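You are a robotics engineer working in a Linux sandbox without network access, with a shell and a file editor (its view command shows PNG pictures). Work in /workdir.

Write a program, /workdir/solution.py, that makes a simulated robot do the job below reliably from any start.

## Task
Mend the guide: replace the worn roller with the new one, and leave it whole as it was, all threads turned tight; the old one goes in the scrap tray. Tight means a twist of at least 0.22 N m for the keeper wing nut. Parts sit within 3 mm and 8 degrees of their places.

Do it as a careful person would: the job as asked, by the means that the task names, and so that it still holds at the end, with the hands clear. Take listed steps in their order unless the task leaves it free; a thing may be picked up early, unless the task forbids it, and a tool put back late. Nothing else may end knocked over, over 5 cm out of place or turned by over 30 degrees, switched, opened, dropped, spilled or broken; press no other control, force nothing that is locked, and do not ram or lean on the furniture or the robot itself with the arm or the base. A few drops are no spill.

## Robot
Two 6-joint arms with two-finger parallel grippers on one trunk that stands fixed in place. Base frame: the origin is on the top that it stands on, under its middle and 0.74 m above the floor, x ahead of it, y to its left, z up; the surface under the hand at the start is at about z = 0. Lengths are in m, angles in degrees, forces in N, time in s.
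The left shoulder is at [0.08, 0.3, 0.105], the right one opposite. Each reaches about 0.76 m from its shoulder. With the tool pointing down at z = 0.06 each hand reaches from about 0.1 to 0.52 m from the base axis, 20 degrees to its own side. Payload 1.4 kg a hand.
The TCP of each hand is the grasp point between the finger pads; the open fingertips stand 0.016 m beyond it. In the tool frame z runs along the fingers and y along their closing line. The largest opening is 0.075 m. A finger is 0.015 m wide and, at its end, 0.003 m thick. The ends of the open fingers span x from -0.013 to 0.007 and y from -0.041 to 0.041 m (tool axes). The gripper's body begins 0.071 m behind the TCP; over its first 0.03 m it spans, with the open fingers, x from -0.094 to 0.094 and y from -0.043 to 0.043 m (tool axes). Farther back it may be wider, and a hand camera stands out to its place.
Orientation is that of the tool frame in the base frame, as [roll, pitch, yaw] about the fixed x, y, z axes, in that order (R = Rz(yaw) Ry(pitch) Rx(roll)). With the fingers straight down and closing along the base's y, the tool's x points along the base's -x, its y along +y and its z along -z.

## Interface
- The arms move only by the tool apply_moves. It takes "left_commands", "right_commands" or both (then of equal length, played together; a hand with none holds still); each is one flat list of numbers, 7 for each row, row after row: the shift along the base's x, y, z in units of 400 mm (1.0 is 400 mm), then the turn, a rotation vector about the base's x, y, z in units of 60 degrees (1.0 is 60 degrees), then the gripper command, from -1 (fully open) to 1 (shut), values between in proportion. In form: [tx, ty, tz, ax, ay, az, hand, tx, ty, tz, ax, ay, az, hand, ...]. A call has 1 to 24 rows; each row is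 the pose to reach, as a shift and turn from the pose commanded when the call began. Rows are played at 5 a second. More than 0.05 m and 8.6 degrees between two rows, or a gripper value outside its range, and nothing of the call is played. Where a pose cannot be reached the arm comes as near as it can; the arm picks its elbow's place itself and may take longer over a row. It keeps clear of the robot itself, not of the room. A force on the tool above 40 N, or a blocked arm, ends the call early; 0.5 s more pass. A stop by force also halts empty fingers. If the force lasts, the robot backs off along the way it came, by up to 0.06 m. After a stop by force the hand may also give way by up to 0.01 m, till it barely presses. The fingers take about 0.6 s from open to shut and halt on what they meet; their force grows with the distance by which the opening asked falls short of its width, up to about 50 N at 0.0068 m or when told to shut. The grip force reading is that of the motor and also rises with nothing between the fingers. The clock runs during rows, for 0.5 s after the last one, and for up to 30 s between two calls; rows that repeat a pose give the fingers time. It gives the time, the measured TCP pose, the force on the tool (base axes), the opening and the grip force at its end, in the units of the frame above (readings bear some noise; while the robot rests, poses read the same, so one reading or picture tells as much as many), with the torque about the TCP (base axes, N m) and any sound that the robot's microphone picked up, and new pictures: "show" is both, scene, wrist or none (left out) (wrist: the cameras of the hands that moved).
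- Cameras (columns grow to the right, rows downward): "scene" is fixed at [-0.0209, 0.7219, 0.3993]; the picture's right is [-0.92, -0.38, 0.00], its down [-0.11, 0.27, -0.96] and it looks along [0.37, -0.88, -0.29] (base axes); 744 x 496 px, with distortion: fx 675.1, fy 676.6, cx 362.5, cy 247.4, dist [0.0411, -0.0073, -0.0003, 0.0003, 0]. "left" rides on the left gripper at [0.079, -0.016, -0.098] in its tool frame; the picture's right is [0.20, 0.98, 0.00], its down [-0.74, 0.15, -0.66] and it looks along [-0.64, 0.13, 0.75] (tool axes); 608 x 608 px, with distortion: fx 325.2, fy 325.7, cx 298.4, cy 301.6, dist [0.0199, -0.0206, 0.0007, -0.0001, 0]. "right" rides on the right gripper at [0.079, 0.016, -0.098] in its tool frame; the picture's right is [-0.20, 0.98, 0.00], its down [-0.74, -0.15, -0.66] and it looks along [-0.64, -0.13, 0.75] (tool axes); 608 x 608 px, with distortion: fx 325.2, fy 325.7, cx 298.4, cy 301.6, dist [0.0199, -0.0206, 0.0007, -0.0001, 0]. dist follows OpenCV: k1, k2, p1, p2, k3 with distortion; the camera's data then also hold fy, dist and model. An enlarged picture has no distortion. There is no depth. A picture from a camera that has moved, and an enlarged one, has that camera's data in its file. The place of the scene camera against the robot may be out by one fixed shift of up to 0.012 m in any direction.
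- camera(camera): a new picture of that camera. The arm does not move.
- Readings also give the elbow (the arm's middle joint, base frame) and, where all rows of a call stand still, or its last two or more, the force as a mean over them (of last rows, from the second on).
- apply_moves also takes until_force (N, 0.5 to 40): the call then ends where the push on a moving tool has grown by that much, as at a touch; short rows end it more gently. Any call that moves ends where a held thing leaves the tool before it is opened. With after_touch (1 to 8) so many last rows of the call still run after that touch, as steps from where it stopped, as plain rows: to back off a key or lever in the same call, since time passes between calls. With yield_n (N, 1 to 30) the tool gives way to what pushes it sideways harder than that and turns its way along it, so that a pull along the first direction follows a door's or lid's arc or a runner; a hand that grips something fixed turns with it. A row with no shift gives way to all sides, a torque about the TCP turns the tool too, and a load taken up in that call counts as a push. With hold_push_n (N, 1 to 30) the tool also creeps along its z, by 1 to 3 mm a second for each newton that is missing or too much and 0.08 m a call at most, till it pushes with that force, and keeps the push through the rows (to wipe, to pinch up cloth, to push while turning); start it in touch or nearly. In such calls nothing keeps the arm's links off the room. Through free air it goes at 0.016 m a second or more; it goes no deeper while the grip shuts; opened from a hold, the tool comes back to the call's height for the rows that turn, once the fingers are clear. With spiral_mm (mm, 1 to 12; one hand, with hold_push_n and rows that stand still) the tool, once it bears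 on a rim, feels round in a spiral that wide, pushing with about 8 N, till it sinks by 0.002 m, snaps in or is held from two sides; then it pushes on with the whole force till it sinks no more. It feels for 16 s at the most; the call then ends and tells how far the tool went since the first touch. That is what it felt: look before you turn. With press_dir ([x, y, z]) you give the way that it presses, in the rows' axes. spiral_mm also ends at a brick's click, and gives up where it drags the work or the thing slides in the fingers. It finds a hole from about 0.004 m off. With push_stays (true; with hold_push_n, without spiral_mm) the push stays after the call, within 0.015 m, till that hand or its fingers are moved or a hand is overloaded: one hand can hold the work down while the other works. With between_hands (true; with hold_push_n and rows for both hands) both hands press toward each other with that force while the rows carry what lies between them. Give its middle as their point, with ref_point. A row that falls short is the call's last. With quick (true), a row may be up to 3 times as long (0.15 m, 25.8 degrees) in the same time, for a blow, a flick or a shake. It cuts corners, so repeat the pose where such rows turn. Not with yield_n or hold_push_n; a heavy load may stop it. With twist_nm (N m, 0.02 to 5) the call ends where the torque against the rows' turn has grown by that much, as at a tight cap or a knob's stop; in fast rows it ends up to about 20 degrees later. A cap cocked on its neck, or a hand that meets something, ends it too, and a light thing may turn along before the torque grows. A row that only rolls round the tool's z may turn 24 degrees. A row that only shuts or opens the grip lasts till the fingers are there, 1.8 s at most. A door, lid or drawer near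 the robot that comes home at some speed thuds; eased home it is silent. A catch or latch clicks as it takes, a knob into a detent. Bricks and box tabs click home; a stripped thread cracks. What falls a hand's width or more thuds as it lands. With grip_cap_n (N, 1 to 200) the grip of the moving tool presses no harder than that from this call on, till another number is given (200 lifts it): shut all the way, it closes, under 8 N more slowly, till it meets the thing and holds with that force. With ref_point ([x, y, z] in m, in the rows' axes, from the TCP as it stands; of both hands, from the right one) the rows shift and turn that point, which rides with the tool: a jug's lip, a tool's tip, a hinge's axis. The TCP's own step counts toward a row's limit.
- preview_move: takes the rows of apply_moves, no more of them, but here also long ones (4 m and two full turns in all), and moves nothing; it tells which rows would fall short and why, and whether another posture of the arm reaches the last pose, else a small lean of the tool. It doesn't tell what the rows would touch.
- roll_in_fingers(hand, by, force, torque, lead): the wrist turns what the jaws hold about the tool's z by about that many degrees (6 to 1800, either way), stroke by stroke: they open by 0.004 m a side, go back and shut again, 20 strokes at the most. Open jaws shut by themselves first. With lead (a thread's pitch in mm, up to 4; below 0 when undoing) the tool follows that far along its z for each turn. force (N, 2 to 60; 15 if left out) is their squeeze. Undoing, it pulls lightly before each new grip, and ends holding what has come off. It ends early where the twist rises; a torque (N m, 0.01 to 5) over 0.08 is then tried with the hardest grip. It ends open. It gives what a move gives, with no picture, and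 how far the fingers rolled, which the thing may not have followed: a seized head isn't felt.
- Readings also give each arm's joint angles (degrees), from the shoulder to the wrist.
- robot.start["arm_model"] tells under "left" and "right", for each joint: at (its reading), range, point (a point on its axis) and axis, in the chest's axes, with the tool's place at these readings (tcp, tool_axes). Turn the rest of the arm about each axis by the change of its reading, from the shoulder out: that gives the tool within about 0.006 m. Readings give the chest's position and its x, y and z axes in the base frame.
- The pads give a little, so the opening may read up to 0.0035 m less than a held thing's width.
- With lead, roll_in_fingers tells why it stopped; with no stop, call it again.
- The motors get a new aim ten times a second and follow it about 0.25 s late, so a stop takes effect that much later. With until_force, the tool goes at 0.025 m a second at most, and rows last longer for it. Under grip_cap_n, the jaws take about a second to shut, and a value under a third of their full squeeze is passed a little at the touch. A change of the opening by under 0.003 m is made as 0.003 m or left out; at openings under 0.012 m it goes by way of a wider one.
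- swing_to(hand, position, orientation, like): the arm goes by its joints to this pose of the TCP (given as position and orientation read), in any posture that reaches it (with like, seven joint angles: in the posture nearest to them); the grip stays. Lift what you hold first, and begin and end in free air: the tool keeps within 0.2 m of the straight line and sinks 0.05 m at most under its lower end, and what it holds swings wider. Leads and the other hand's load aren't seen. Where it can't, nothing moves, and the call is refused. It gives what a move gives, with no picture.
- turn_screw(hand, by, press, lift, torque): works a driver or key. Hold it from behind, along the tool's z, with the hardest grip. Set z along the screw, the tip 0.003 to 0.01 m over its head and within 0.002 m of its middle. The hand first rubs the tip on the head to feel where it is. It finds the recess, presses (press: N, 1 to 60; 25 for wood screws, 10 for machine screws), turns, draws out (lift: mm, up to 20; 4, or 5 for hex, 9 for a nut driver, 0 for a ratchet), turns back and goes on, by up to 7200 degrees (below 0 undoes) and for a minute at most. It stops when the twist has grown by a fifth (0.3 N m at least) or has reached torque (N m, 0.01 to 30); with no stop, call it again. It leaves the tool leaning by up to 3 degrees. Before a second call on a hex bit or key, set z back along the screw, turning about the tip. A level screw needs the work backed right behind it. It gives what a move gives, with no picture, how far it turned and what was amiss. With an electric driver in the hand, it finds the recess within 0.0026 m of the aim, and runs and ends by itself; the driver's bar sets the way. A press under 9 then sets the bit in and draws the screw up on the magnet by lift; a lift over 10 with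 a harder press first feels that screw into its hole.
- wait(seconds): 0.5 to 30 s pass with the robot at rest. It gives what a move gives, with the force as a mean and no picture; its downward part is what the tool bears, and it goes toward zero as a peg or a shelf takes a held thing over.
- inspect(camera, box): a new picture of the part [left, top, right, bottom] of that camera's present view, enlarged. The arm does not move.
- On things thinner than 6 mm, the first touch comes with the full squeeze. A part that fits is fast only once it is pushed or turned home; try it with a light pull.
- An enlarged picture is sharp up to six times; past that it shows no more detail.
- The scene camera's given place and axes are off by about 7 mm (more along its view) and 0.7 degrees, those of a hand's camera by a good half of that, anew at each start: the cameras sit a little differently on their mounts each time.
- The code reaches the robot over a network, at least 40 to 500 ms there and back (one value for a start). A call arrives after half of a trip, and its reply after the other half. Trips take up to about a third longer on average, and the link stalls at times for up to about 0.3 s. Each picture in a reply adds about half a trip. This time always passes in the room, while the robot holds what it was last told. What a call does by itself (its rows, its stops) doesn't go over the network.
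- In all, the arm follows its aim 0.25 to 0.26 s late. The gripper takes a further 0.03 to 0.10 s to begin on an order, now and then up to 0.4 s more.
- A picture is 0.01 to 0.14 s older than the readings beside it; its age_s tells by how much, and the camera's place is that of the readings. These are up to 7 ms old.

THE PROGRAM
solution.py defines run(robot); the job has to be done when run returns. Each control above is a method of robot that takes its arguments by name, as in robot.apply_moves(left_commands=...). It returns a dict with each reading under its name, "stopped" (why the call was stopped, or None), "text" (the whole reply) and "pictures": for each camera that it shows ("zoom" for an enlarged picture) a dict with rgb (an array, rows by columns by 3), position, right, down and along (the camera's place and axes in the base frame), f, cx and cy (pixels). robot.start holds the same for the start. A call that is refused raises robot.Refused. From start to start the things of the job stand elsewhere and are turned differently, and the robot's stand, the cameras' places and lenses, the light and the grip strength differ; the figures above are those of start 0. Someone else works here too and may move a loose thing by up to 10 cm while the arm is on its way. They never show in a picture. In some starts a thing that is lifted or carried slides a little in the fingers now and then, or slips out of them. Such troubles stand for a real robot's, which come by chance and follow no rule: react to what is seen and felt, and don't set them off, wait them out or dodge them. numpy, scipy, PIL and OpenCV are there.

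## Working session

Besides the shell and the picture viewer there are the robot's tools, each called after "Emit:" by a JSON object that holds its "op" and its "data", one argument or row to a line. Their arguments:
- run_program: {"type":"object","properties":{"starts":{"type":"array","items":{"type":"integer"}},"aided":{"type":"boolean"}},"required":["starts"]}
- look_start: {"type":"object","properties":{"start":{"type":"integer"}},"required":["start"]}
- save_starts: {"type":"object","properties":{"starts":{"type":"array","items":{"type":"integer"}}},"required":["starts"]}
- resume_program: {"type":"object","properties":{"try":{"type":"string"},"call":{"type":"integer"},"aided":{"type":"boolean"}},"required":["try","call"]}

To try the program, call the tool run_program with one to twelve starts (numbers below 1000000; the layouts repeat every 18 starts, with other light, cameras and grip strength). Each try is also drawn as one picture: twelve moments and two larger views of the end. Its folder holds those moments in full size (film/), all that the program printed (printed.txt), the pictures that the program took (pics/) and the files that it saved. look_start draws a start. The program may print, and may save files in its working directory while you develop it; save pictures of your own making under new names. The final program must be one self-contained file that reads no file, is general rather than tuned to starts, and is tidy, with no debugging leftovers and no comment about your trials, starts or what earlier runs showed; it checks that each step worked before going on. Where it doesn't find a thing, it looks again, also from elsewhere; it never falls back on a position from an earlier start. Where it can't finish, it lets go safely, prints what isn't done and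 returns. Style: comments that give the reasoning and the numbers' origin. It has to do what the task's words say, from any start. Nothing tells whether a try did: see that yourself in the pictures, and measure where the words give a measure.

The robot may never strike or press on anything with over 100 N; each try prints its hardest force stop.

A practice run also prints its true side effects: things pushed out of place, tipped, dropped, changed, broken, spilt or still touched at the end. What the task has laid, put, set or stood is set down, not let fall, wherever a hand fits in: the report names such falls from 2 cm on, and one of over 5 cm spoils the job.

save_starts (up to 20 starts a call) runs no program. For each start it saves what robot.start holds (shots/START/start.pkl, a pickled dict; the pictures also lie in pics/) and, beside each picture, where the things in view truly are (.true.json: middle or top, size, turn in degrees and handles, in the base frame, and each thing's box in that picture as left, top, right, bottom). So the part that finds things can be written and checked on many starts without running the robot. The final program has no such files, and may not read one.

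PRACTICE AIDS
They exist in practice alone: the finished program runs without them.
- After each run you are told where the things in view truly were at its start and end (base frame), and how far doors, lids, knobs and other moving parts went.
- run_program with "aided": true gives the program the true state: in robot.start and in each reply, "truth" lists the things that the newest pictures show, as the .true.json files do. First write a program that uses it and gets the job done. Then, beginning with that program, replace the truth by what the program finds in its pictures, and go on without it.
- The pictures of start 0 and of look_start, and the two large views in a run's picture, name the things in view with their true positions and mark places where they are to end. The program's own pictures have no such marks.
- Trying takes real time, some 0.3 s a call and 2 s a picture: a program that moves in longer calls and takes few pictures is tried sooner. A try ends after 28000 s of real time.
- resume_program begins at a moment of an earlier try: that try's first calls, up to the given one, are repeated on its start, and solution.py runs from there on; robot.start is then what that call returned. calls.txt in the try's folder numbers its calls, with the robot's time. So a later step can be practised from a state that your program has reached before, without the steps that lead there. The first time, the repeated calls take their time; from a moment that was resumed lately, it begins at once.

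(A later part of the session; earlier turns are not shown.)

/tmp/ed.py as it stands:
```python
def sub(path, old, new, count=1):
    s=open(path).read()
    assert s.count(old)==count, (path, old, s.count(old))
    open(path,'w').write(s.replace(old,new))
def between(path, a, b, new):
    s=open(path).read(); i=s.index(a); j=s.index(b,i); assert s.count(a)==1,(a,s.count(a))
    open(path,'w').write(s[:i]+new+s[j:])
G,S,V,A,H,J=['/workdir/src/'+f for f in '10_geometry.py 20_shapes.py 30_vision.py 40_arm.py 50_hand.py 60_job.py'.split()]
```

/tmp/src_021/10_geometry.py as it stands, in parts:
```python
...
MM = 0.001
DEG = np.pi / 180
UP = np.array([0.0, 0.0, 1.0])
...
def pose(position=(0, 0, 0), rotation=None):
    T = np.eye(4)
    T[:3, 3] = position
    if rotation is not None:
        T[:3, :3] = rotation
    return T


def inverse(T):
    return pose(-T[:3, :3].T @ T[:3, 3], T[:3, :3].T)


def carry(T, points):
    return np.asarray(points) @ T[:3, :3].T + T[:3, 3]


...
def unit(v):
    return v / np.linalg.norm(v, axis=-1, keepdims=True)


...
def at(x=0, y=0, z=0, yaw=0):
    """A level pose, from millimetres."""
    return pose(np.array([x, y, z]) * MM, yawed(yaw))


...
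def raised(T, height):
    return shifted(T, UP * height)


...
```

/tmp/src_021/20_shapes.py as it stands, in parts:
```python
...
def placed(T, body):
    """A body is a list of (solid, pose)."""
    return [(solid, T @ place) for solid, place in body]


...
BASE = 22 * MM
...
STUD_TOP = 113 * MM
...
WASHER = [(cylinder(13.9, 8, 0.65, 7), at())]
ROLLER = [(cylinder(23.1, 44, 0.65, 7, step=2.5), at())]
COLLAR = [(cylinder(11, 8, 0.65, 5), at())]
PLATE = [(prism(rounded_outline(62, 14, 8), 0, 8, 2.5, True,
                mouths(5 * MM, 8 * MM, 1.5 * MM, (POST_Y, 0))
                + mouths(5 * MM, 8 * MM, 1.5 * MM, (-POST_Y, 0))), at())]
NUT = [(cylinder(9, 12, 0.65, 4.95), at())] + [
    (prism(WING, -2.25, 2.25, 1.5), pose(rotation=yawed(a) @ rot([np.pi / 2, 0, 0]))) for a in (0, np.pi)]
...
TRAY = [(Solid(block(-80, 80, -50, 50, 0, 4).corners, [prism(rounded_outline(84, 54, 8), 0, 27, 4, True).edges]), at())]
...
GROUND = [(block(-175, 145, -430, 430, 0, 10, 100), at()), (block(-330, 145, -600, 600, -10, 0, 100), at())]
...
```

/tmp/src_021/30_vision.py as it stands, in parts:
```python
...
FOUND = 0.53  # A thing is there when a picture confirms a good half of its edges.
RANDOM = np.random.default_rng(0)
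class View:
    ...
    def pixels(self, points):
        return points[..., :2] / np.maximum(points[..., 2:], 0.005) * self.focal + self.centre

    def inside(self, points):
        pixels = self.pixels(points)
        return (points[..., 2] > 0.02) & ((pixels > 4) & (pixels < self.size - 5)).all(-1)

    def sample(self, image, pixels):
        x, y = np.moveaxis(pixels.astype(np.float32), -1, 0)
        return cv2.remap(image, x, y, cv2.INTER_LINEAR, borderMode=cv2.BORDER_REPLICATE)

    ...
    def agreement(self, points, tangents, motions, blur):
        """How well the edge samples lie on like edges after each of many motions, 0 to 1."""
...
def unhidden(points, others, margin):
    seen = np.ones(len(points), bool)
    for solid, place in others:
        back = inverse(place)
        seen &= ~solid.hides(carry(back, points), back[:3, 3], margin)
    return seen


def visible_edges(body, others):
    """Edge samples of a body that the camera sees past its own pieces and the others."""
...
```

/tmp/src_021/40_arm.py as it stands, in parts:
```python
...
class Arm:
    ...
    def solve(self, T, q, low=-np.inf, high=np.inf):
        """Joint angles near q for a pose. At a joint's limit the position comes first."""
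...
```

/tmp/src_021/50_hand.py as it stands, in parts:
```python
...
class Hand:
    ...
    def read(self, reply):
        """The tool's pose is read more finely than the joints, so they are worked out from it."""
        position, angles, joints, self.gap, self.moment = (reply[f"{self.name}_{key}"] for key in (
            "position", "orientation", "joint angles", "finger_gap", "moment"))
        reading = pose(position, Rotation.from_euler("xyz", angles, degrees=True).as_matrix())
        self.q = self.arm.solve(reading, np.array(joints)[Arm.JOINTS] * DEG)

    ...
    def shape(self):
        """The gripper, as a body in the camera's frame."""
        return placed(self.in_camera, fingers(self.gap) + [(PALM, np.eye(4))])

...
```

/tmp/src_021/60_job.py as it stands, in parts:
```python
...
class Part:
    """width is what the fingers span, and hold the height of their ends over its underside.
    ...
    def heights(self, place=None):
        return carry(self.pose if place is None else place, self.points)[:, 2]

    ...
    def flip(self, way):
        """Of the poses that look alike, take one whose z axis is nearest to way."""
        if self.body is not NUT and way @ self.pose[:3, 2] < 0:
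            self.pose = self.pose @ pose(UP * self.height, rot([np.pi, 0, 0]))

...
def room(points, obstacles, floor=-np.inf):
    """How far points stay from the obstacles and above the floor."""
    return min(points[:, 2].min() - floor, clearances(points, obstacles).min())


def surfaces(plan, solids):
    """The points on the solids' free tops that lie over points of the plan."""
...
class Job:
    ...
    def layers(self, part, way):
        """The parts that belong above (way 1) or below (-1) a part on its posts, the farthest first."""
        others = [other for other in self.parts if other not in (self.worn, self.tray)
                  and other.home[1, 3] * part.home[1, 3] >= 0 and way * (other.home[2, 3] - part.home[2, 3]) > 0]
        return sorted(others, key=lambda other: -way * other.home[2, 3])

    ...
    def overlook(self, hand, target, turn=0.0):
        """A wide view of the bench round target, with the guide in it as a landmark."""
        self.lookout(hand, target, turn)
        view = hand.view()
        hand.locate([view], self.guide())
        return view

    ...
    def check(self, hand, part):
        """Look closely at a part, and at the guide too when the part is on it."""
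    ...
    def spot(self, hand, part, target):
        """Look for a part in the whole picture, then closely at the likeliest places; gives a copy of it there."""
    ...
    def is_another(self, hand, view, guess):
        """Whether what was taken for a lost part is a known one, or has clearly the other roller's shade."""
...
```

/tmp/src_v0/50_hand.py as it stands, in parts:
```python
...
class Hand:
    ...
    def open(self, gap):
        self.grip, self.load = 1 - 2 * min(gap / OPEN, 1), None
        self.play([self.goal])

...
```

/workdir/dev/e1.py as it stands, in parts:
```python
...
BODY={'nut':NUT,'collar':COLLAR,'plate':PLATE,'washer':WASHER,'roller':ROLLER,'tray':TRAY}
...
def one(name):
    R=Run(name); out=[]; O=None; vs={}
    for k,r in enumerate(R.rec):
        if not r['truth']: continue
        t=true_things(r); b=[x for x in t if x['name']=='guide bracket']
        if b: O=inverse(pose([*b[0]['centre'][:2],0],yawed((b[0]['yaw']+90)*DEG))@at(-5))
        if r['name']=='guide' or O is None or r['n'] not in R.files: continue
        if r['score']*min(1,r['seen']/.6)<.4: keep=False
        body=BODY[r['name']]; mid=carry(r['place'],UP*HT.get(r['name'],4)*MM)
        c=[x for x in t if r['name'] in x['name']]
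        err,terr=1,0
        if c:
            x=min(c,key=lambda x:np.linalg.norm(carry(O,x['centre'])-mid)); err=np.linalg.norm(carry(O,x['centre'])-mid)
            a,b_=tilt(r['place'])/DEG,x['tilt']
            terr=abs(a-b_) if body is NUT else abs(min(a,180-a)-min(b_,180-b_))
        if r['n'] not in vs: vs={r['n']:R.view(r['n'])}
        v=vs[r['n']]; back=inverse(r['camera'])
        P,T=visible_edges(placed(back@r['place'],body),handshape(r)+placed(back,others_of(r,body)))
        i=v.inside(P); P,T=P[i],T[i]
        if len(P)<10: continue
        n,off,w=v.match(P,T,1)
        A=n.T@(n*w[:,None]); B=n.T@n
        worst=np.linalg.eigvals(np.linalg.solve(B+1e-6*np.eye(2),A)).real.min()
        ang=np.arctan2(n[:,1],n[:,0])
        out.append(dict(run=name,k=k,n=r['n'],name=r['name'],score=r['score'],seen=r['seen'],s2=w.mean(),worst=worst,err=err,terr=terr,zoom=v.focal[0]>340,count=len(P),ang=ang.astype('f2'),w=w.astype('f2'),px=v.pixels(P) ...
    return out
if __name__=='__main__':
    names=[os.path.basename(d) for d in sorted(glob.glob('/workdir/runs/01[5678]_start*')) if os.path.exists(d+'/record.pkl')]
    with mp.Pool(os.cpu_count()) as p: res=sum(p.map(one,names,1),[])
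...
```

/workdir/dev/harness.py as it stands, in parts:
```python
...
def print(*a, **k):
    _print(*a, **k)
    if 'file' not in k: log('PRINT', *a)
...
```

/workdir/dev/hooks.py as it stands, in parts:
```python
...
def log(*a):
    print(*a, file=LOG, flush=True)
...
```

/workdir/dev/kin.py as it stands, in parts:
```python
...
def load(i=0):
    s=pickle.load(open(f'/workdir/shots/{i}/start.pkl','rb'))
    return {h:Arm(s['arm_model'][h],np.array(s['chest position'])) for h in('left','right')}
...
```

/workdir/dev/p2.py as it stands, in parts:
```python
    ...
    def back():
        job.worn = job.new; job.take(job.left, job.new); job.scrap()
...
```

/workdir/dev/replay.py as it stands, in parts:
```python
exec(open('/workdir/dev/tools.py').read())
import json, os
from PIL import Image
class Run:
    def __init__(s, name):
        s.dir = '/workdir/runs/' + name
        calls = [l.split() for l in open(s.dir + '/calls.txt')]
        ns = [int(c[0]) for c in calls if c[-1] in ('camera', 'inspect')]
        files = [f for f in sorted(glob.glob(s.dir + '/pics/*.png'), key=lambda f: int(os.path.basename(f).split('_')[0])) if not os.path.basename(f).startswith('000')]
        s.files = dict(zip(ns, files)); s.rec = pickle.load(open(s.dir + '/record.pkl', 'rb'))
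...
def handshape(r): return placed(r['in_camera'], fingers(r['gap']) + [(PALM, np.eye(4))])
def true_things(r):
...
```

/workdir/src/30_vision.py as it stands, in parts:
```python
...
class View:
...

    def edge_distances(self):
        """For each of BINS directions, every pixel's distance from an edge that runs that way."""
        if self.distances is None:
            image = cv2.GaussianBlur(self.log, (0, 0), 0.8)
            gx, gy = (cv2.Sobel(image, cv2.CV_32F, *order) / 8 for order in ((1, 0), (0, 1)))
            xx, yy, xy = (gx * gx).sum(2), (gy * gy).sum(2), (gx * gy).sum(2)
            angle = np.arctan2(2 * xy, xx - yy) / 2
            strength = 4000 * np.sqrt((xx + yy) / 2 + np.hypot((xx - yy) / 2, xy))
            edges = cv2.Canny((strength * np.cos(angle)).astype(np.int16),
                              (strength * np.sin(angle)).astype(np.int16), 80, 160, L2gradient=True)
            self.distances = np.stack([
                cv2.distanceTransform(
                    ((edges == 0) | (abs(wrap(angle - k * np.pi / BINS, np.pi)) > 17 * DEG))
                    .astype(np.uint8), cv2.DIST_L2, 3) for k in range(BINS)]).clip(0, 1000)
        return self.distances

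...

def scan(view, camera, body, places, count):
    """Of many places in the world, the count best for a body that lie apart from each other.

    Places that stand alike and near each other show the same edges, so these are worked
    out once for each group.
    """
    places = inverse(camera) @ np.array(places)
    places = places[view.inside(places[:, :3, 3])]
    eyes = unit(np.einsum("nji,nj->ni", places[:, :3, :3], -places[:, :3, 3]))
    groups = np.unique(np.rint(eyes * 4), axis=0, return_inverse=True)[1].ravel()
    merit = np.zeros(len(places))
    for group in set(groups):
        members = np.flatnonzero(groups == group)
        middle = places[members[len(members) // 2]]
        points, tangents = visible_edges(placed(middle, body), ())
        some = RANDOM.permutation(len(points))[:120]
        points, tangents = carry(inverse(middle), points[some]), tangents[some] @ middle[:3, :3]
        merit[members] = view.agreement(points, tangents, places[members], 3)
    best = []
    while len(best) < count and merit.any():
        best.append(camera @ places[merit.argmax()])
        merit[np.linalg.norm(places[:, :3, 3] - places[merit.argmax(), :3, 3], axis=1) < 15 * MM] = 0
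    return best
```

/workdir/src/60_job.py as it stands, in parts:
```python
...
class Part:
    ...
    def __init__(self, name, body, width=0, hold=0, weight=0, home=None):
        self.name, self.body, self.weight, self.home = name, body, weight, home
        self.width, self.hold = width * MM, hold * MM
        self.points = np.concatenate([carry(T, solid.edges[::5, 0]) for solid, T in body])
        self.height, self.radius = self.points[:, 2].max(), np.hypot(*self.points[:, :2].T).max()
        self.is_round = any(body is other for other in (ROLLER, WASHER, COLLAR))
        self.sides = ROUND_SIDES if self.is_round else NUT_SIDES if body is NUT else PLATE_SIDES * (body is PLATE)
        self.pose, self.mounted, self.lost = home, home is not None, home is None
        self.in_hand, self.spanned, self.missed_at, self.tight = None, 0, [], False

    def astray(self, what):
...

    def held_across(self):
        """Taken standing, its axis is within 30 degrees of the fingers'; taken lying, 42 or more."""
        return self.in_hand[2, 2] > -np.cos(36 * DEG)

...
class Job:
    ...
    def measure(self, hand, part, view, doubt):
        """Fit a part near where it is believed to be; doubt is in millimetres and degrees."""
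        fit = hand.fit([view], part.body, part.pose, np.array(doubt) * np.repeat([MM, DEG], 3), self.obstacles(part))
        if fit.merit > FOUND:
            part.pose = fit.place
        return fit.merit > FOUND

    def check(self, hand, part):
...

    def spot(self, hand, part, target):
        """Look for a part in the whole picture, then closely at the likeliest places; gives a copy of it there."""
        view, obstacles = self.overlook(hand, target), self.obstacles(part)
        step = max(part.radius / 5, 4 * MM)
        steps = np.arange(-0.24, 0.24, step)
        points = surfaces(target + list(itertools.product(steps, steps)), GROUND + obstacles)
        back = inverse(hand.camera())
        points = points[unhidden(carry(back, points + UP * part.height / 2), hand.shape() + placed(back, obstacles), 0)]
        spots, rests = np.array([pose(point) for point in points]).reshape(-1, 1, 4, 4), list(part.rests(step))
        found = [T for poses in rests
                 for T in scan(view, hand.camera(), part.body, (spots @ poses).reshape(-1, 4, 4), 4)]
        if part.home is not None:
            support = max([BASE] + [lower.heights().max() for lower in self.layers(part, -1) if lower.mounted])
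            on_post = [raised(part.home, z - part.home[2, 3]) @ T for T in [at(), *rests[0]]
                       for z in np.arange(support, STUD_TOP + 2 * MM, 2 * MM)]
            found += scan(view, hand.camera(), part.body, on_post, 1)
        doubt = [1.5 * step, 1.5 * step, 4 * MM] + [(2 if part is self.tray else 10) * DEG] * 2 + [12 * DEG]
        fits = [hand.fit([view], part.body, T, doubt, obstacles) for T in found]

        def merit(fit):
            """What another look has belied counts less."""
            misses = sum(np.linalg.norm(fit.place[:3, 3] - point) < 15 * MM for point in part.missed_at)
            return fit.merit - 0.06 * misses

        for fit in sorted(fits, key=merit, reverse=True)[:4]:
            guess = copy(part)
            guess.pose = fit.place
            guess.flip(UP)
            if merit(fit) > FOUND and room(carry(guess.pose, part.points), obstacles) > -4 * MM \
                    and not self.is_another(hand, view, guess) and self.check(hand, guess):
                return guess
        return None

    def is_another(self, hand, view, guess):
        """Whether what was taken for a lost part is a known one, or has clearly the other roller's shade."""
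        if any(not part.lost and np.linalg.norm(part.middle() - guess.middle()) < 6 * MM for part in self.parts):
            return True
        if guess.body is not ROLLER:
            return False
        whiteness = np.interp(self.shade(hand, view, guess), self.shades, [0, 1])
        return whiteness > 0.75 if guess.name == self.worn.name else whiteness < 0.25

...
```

View /tmp/m.jpg

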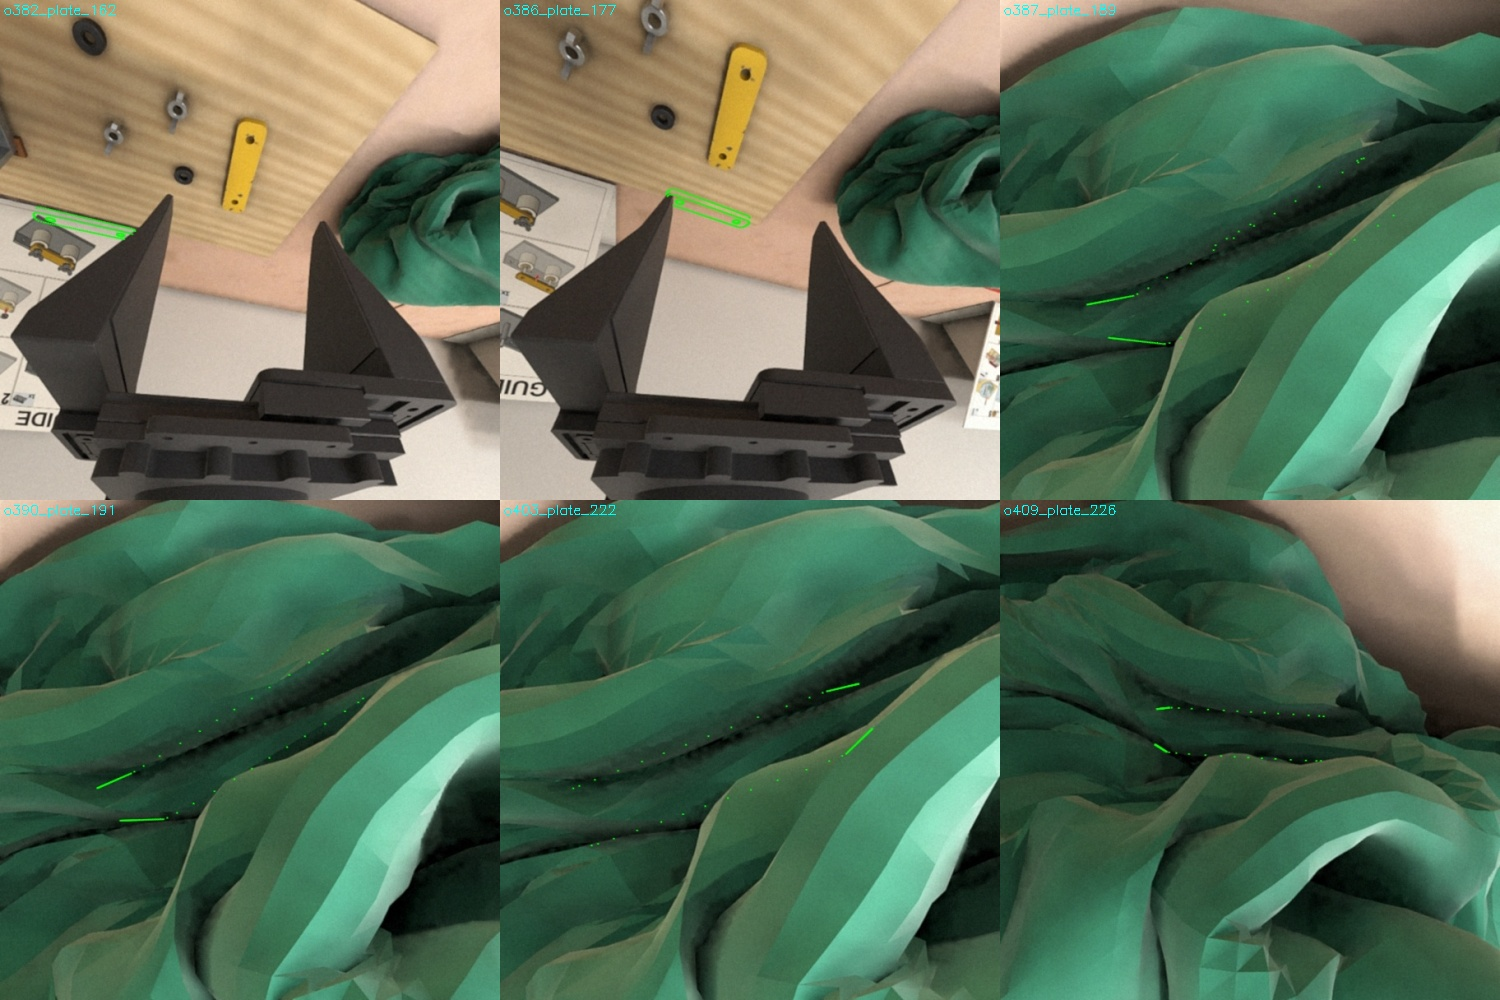

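```bash
cd /workdir
python3 - <<'E'
s=open('dev/e1.py').read()
s=s.replace("runs/01[5678]_start*'))","runs/01[5678]_start*')+glob.glob('/workdir/runs/021_start*'))")
s=s.replace("        ang=np.arctan2(n[:,1],n[:,0])\n","        ang=np.arctan2(n[:,1],n[:,0]); pt=PARTS[r['name']]; c0=UP*pt.height/2\n        px=v.pixels(carry(back@r['place'],c0+.75*(pt.points-c0))); cols=v.sample(v.log,px[None])[0]\n")
s=s.replace("hand=r['hand']))","hand=r['hand'],A=A,B=B,col=np.median(cols,0),cols=cols[::3].astype('f2')))")
s=s.replace("HT={","PARTS={k:Part(k,b) for k,b in BODY.items()}\nHT={")
s=s.replace("        if r['name']=='guide' or","        if r['name']=='nut' and r['doubt'][0]<.001 and k%7: continue\n        if r['name']=='guide' or")
open('dev/e1.py','w').write(s)
E
time OMP_NUM_THREADS=1 python3 dev/e1.py
cat > /tmp/a4.py <<'E'
import pickle,numpy as np,collections
R=pickle.load(open('/tmp/e1.pkl','rb'))
np.set_printoptions(precision=2,suppress=True,linewidth=190)
ref={}
for r in R:
    r['tp']=r['err']<(.012 if r['name'] in('tray','plate','roller') else .008) and r['terr']<20
    r['fp']=r['err']>.02
    for k,e in (('w0',0),('w2',.02),('w4',.04)):
        r[k]=np.linalg.eigvals(np.linalg.solve(r['B']+(.5+e*r['B'].trace())*np.eye(2),r['A'])).real.min()
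    r['merit']=min(r['score'],r['w0']+.17)*min(1,r['seen']/.6)
    key=r['run'],r['name']
    if key not in ref and r['tp'] and r['zoom'] and r['merit']>.53 and r['doubt'][0]>.001: ref[key]=r['col']
    if key in ref:
        d=r['col']-ref[key]; r['br']=d.mean(); r['ch']=np.linalg.norm(d-d.mean())
for name in 'nut collar plate washer roller tray'.split():
    print(name,'ref',np.exp(np.mean([v for k,v in ref.items() if k[1]==name],0))-20,'sd',np.std([v-v.mean() for k,v in ref.items() if k[1]==name],0))
    for lab in('tp','fp'):
      for z in(False,True):
        L=[r for r in R if r['name']==name and r[lab] and r['merit']>.53 and 'ch' in r and r['zoom']==z]
        q=lambda k,p:np.percentile([r[k] for r in L],p)
        if L: print('  ',lab,'zoom' if z else 'wide',len(L),'chroma',q('ch',[50,90,99,100] if lab=='tp' else [0,10,25,50]),'bright',q('br',[0,2,50,98,100] if lab=='tp' else [10,25,50,75,90]),*[(k,q(k,[0,2,50] if lab=='tp' else [50,90,100])) for k in('w0','w2')])
E
python3 /tmp/a4.py | sed 's/array//g'
```

```text
6124
nut ref [130.08 118.26  99.18] sd [0.04 0.02 0.04]
   tp wide 60 chroma [0.05 0.09 0.11 0.11] bright [-0.29 -0.22 -0.07  0.08  0.14] ('w0', ([0.5 , 0.53, 0.65])) ('w2', ([0.48, 0.51, 0.62]))
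   tp zoom 709 chroma [0.06 0.11 0.16 0.21] bright [-0.39 -0.19  0.09  0.33  0.52] ('w0', ([0.48, 0.66, 0.77])) ('w2', ([0.47, 0.62, 0.73]))
   fp wide 99 chroma [0.01 0.03 0.05 0.07] bright [-1.06 -0.92 -0.62 -0.25 -0.02] ('w0', ([0.51, 0.59, 0.69])) ('w2', ([0.49, 0.56, 0.66]))
collar ref [49.22 46.11 41.41] sd [0.04 0.01 0.04]
   tp wide 192 chroma [0.06 0.3  0.4  0.42] bright [-0.55 -0.33 -0.01  0.49  0.65] ('w0', ([0.41, 0.6 , 0.72])) ('w2', ([0.4 , 0.58, 0.69]))
   tp zoom 326 chroma [0.02 0.05 0.07 0.08] bright [-0.52 -0.33  0.03  0.3   0.51] ('w0', ([0.37, 0.55, 0.66])) ('w2', ([0.35, 0.52, 0.63]))
   fp wide 40 chroma [0.   0.05 0.1  0.17] bright [-0.53 -0.01  0.18  0.39  0.58] ('w0', ([0.53, 0.6 , 0.76])) ('w2', ([0.5 , 0.56, 0.62]))
plate ref [188.54 149.9   57.03] sd [0.05 0.02 0.06]
   tp wide 73 chroma [0.14 0.24 0.32 0.36] bright [-0.66 -0.55 -0.3   0.01  0.16] ('w0', ([0.63, 0.64, 0.74])) ('w2', ([0.56, 0.58, 0.67]))
   tp zoom 148 chroma [0.05 0.14 0.24 0.29] bright [-0.36 -0.29  0.    0.16  0.24] ('w0', ([0.42, 0.45, 0.56])) ('w2', ([0.4 , 0.42, 0.53]))
   fp wide 24 chroma [0.58 0.66 0.71 0.74] bright [-1.25 -1.16 -1.08 -0.92 -0.87] ('w0', ([0.49, 0.61, 0.64])) ('w2', ([0.38, 0.45, 0.46]))
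   fp zoom 4 chroma [0.77 0.77 0.77 0.78] bright [-1.05 -1.04 -0.93 -0.83 -0.83] ('w0', ([0.51, 0.54, 0.54])) ('w2', ([0.42, 0.47, 0.49]))
washer ref [156.65 110.28  42.51] sd [0.03 0.02 0.03]
   tp wide 39 chroma [0.09 0.15 0.17 0.17] bright [-0.42 -0.36 -0.13  0.02  0.08] ('w0', ([0.59, 0.62, 0.69])) ('w2', ([0.57, 0.59, 0.66]))
   tp zoom 174 chroma [0.02 0.07 0.1  0.14] bright [-0.41 -0.32  0.01  0.22  0.31] ('w0', ([0.38, 0.48, 0.66])) ('w2', ([0.36, 0.45, 0.63]))
   fp wide 17 chroma [0.38 0.41 0.43 0.5 ] bright [-0.96 -0.79 -0.24 -0.15  0.  ] ('w0', ([0.51, 0.59, 0.73])) ('w2', ([0.44, 0.52, 0.62]))
roller ref [214.48 205.31 189.61] sd [0.05 0.01 0.05]
   tp wide 234 chroma [0.1  0.28 0.39 0.46] bright [-1.29 -1.22 -0.43  0.29  0.88] ('w0', ([0.44, 0.54, 0.75])) ('w2', ([0.42, 0.52, 0.72]))
   tp zoom 495 chroma [0.05 0.21 0.31 0.33] bright [-1.21 -1.07 -0.16  0.3   0.91] ('w0', ([0.41, 0.47, 0.68])) ('w2', ([0.37, 0.43, 0.65]))
   fp wide 36 chroma [0.   0.02 0.06 0.15] bright [-1.05 -0.78 -0.56 -0.1  -0.01] ('w0', ([0.47, 0.57, 0.67])) ('w2', ([0.44, 0.55, 0.65]))
tray ref [151.47  53.3   42.55] sd [0.03 0.01 0.02]
   tp wide 37 chroma [0.1  0.14 0.23 0.23] bright [-0.25 -0.25 -0.08  0.02  0.04] ('w0', ([0.72, 0.73, 0.85])) ('w2', ([0.67, 0.7 , 0.79]))
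   tp zoom 115 chroma [0.03 0.13 0.23 0.25] bright [-0.22 -0.14  0.    0.13  0.16] ('w0', ([0.59, 0.66, 0.81])) ('w2', ([0.55, 0.62, 0.76]))
real	0m46.764s
user	1m20.360s
sys	0m3.042s
```

```bash
cd /workdir; python3 - <<'E'
exec(open('/tmp/ed.py').read())
sub(V,'''    def edge_distances(self):''','''    def colour(self, points):
        return np.median(self.sample(self.log, self.pixels(points)[None])[0], 0)

    def edge_distances(self):''')
between(V,'def scan(view, camera, body, places, count):','''    best = []
    while''','''def likeness(colours, known):
    """From 1 for the known colour to 0 for a very different one. Shade changes the brightness most."""
    change = colours - known
    brightness = change.mean(-1, keepdims=True)
    return np.exp(-((change - 0.7 * brightness) ** 2).sum(-1) / 0.5 ** 2)


def scan(view, camera, body, places, count, blur=3, colour=None):
    """Of many places in the world, the count best for a body that lie apart from each other.

    Places that stand alike and near each other show the same edges, so these are worked
    out once for each group. If the body's colour is known, that has to show between them.
    """
    places = inverse(camera) @ np.array(places)
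    places = places[view.inside(places[:, :3, 3])]
    eyes = unit(np.einsum("nji,nj->ni", places[:, :3, :3], -places[:, :3, 3]))
    groups = np.unique(np.rint(eyes * 4), axis=0, return_inverse=True)[1].ravel()
    alike = np.ones(view.log.shape[:2]) if colour is None else likeness(view.log, colour)
    merit = np.zeros(len(places))
    for group in set(groups):
        members = places[groups == group]
        middle = members[len(members) // 2]
        points, tangents = visible_edges(placed(middle, body), ())
        some = RANDOM.permutation(len(points))[:120]
        points, tangents = carry(inverse(middle), points[some]), tangents[some] @ middle[:3, :3]
        inner = (0.7 * points[:24] + 0.3 * points.mean(0)) @ members[:, :3, :3].transpose(0, 2, 1)
        x, y = np.clip(view.pixels(inner + members[:, None, :3, 3]), 0, view.size - 1).astype(int).T
        merit[groups == group] = view.agreement(points, tangents, members, blur) * (0.2 + alike[y, x].mean(0))
''')
sub(J,'''        self.in_hand, self.spanned, self.missed_at, self.tight = None, 0, [], False
''','''        self.in_hand, self.spanned, self.tight = None, 0, False
        self.colour, self.missed_at = None, []
''')
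sub(J,'''    def held_across(self):''','''    def colour_in(self, view, fit):
        return view.colour(carry(fit.pose, 0.75 * self.points + 0.25 * UP * self.height / 2))

    def merit(self, view, fit):
        """That of a fit, and less if it shows a colour far from the one that the part had at first sight."""
        return fit.merit * (1 if self.colour is None else min(1, 2 * likeness(self.colour_in(view, fit), self.colour)))

    def held_across(self):''')
sub(J,'''        if fit.merit > FOUND:
            part.pose = fit.place
        return fit.merit > FOUND
''','''        if part.merit(view, fit) < FOUND:
            return False
        part.pose = fit.place
        if part.colour is None:
            part.colour = part.colour_in(view, fit)
        return True
''')
between(J,'''    def spot(self, hand, part, target):''','''    def is_another(self''','''    def spot(self, hand, part, target):
        """Look for a part in the whole picture, then closely at the likeliest places; gives a copy of it there."""
        view = self.overlook(hand, target)
        for guess in self.guesses(hand, view, part, target)[:4]:
            if self.check(hand, guess):
                return guess
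        return None

    def guesses(self, hand, view, part, target):
        """Copies of a part where a view seems to show it, on any top round target or on its post; the best first."""
        obstacles, back = self.obstacles(part), inverse(hand.camera())
        step = np.clip(part.radius / 8, 4 * MM, 15 * MM)
        steps = np.arange(-0.24, 0.24, step)
        points = surfaces(target + list(itertools.product(steps, steps)), GROUND + obstacles)
        points = points[unhidden(carry(back, points + UP * part.height / 2), hand.shape() + placed(back, obstacles), 0)]
        spots, rests = np.array([pose(point) for point in points]).reshape(-1, 1, 4, 4), list(part.rests(step))
        kinds = [((spots @ poses).reshape(-1, 4, 4), 4) for poses in rests]
        if part.home is not None:
            support = max([BASE] + [lower.heights().max() for lower in self.layers(part, -1) if lower.mounted])
            kinds.append(([raised(part.home, z - part.home[2, 3]) @ T for T in [at(), *rests[0]]
                           for z in np.arange(support, STUD_TOP + 2 * MM, 2 * MM)], 1))
        doubt = [1.5 * step, 1.5 * step, 4 * MM] + [(2 if part is self.tray else 10) * DEG] * 2 + [12 * DEG]
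        found = []
        for places, count in kinds:
            for T in scan(view, hand.camera(), part.body, places, count, 0.7 * step / MM, part.colour):
                fit, guess = hand.fit([view], part.body, T, doubt, obstacles), copy(part)
                guess.pose = fit.place
                guess.flip(UP)
                # What another look has belied counts less.
                misses = sum(np.linalg.norm(guess.position - point) < 15 * MM for point in part.missed_at)
                merit = part.merit(view, fit) - 0.06 * misses
                if merit > FOUND and room(carry(guess.pose, part.points), obstacles) > -4 * MM \\
                        and not self.is_another(hand, view, guess):
                    found.append((merit, guess))
        return [guess for _, guess in sorted(found, key=lambda pair: -pair[0])]

''')
E
cat > dev/e4.py <<'E'
# offline: pretend each loose part in a wide view is lost; rank of the true place among guesses.  e4.py TAG [nocolour]
exec(open('/workdir/dev/replay.py').read())
import multiprocessing as mp, time
cv2.setNumThreads(1)
E1=pickle.load(open('/tmp/e1.pkl','rb'))
KIND={id(NUT):'nut',id(COLLAR):'collar',id(PLATE):'plate',id(WASHER):'washer',id(ROLLER):'roller',id(TRAY):'tray'}
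class Stub(Hand):
    def __init__(s,r): s.cam=r['camera']@np.eye(4); s.in_camera=r['in_camera']; s.gap=r['gap']; s.load=None
    def camera(s): return s.cam
START=pickle.load(open('/workdir/shots/0/start.pkl','rb'))
class Rob: start=START
def one(name):
    R=Run(name); out=[]; job=Job(Rob); job.new.home=job.worn.home; job.worn.name='worn roller'; job.shades=np.array([-99,99.])
    job.is_another=lambda h,v,g: any(not p.lost and np.linalg.norm(p.middle()-g.middle())<6*MM for p in job.parts)
    ref={}
    for e in E1:
        if e['run']==name and e['zoom'] and e['err']<.008 and e['score']>.55 and e['doubt'][0]>.001: ref.setdefault(e['name'],e['col'])
    rng=np.random.default_rng(1); cases=[]
    L=open(R.dir+'/log.txt').read().split('\n'); wide=set()
    for i,l in enumerate(L):
        if l.strip().startswith(('SPOT','CONFIRM')):
            for m in L[i+1:i+8]:
                if 'fit guide' in m: wide.add(int(m.split()[2][1:])); break
    for k,r in enumerate(R.rec[:-1]):
        if r['name']!='guide' or r['n'] not in wide or r['n'] not in R.files or not r['truth']: continue
        r=dict(r,camera=inverse(r['place'])@r['camera'] if r['score']>.45 else r['camera'])
        t=true_things(r); b=[x for x in t if x['name']=='guide bracket']
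        for i,p in enumerate(job.parts):
            pose_,mounted,lost=r['parts'][i]
            if lost or mounted or pose_ is None: continue
            P=carry(inverse(r['camera'])@pose_,p.points); px=P[:,:2]/P[:,2:]*325+300
            if P[:,2].min()<.05 or px.min()<10 or px.max()>598 or np.linalg.norm(P.mean(0))>.36 or unhidden(P,handshape(r),0).mean()<.9: continue
            cases.append((r,i))
    by={}
    for j in rng.permutation(len(cases)): by.setdefault(KIND[id(job.parts[cases[j][1]].body)],[]).append(cases[j])
    for kind,cs in by.items():
        if kind not in sys.argv[1].split(','): continue
        for r,i in cs[:2]:
            for p,(a,b,c) in zip(job.parts,r['parts']): p.pose,p.mounted,p.lost=a,b,c
            part=job.parts[i]; true=part.middle(); part.lost=True
            part.colour=None if 'nocolour' in sys.argv or kind=='tray' or i==11 else ref.get(kind)
            v=R.view(r['n']); t0=time.process_time()
            g=job.guesses(Stub(r),v,part,true[:2]+rng.uniform(-.08,.08,2))
            d=[np.linalg.norm(x.middle()-true) for x in g]; hit=[j for j,x in enumerate(d) if x<.015]
            out.append((kind,name,r['n'],i,hit[0] if hit else -1,len(g),time.process_time()-t0))
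    return out
if __name__=='__main__':
    names=[os.path.basename(d) for d in sorted(glob.glob('/workdir/runs/021_start*')+glob.glob('/workdir/runs/015_start*'))]
    with mp.Pool(2) as p: res=sum(p.map(one,names,1),[])
    import collections
    for kind in sorted({r[0] for r in res}):
        L=[r for r in res if r[0]==kind]
        print(kind,len(L),'ranks',sorted(collections.Counter(r[4] for r in L).items()),'guesses %.1f time %.1f'%(np.mean([r[5] for r in L]),np.mean([r[6] for r in L])),[r[1:4] for r in L if r[4]<0 or r[4]>3][:6])
E
time OMP_NUM_THREADS=1 timeout 570 python3 dev/e4.py plate,washer,tray
```

```text
plate 2 ranks [(0, 2)] guesses 9.0 time 5.0 []
tray 6 ranks [(-1, 1), (0, 5)] guesses 2.3 time 1.3 [('015_start1', 346, 12)]
washer 3 ranks [(0, 3)] guesses 7.7 time 5.2 []
real	0m23.130s
user	0m34.803s
sys	0m0.624s
```

```bash
cd /workdir && ls && ls dev src && wc -l src/*
```

```text
__pycache__
dev
pics
runs
shots
solution.py
src
start0
dev:
__pycache__
base.py
build.sh
e1.py
e2.py
e3.py
e4.py
harness.py
hooks.py
kin.py
mock.py
mont.py
p1.py
p2.py
p3.py
p4.py
p5.py
replay.py
resume.txt
summ.py
tools.py
vis.py
x1.py
x2.py
x3.py
x4.py
x_common.py

src:
10_geometry.py
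20_shapes.py
30_vision.py
40_arm.py
50_hand.py
60_job.py
   91 src/10_geometry.py
  184 src/20_shapes.py
  225 src/30_vision.py
  109 src/40_arm.py
  260 src/50_hand.py
  836 src/60_job.py
 1705 total
```

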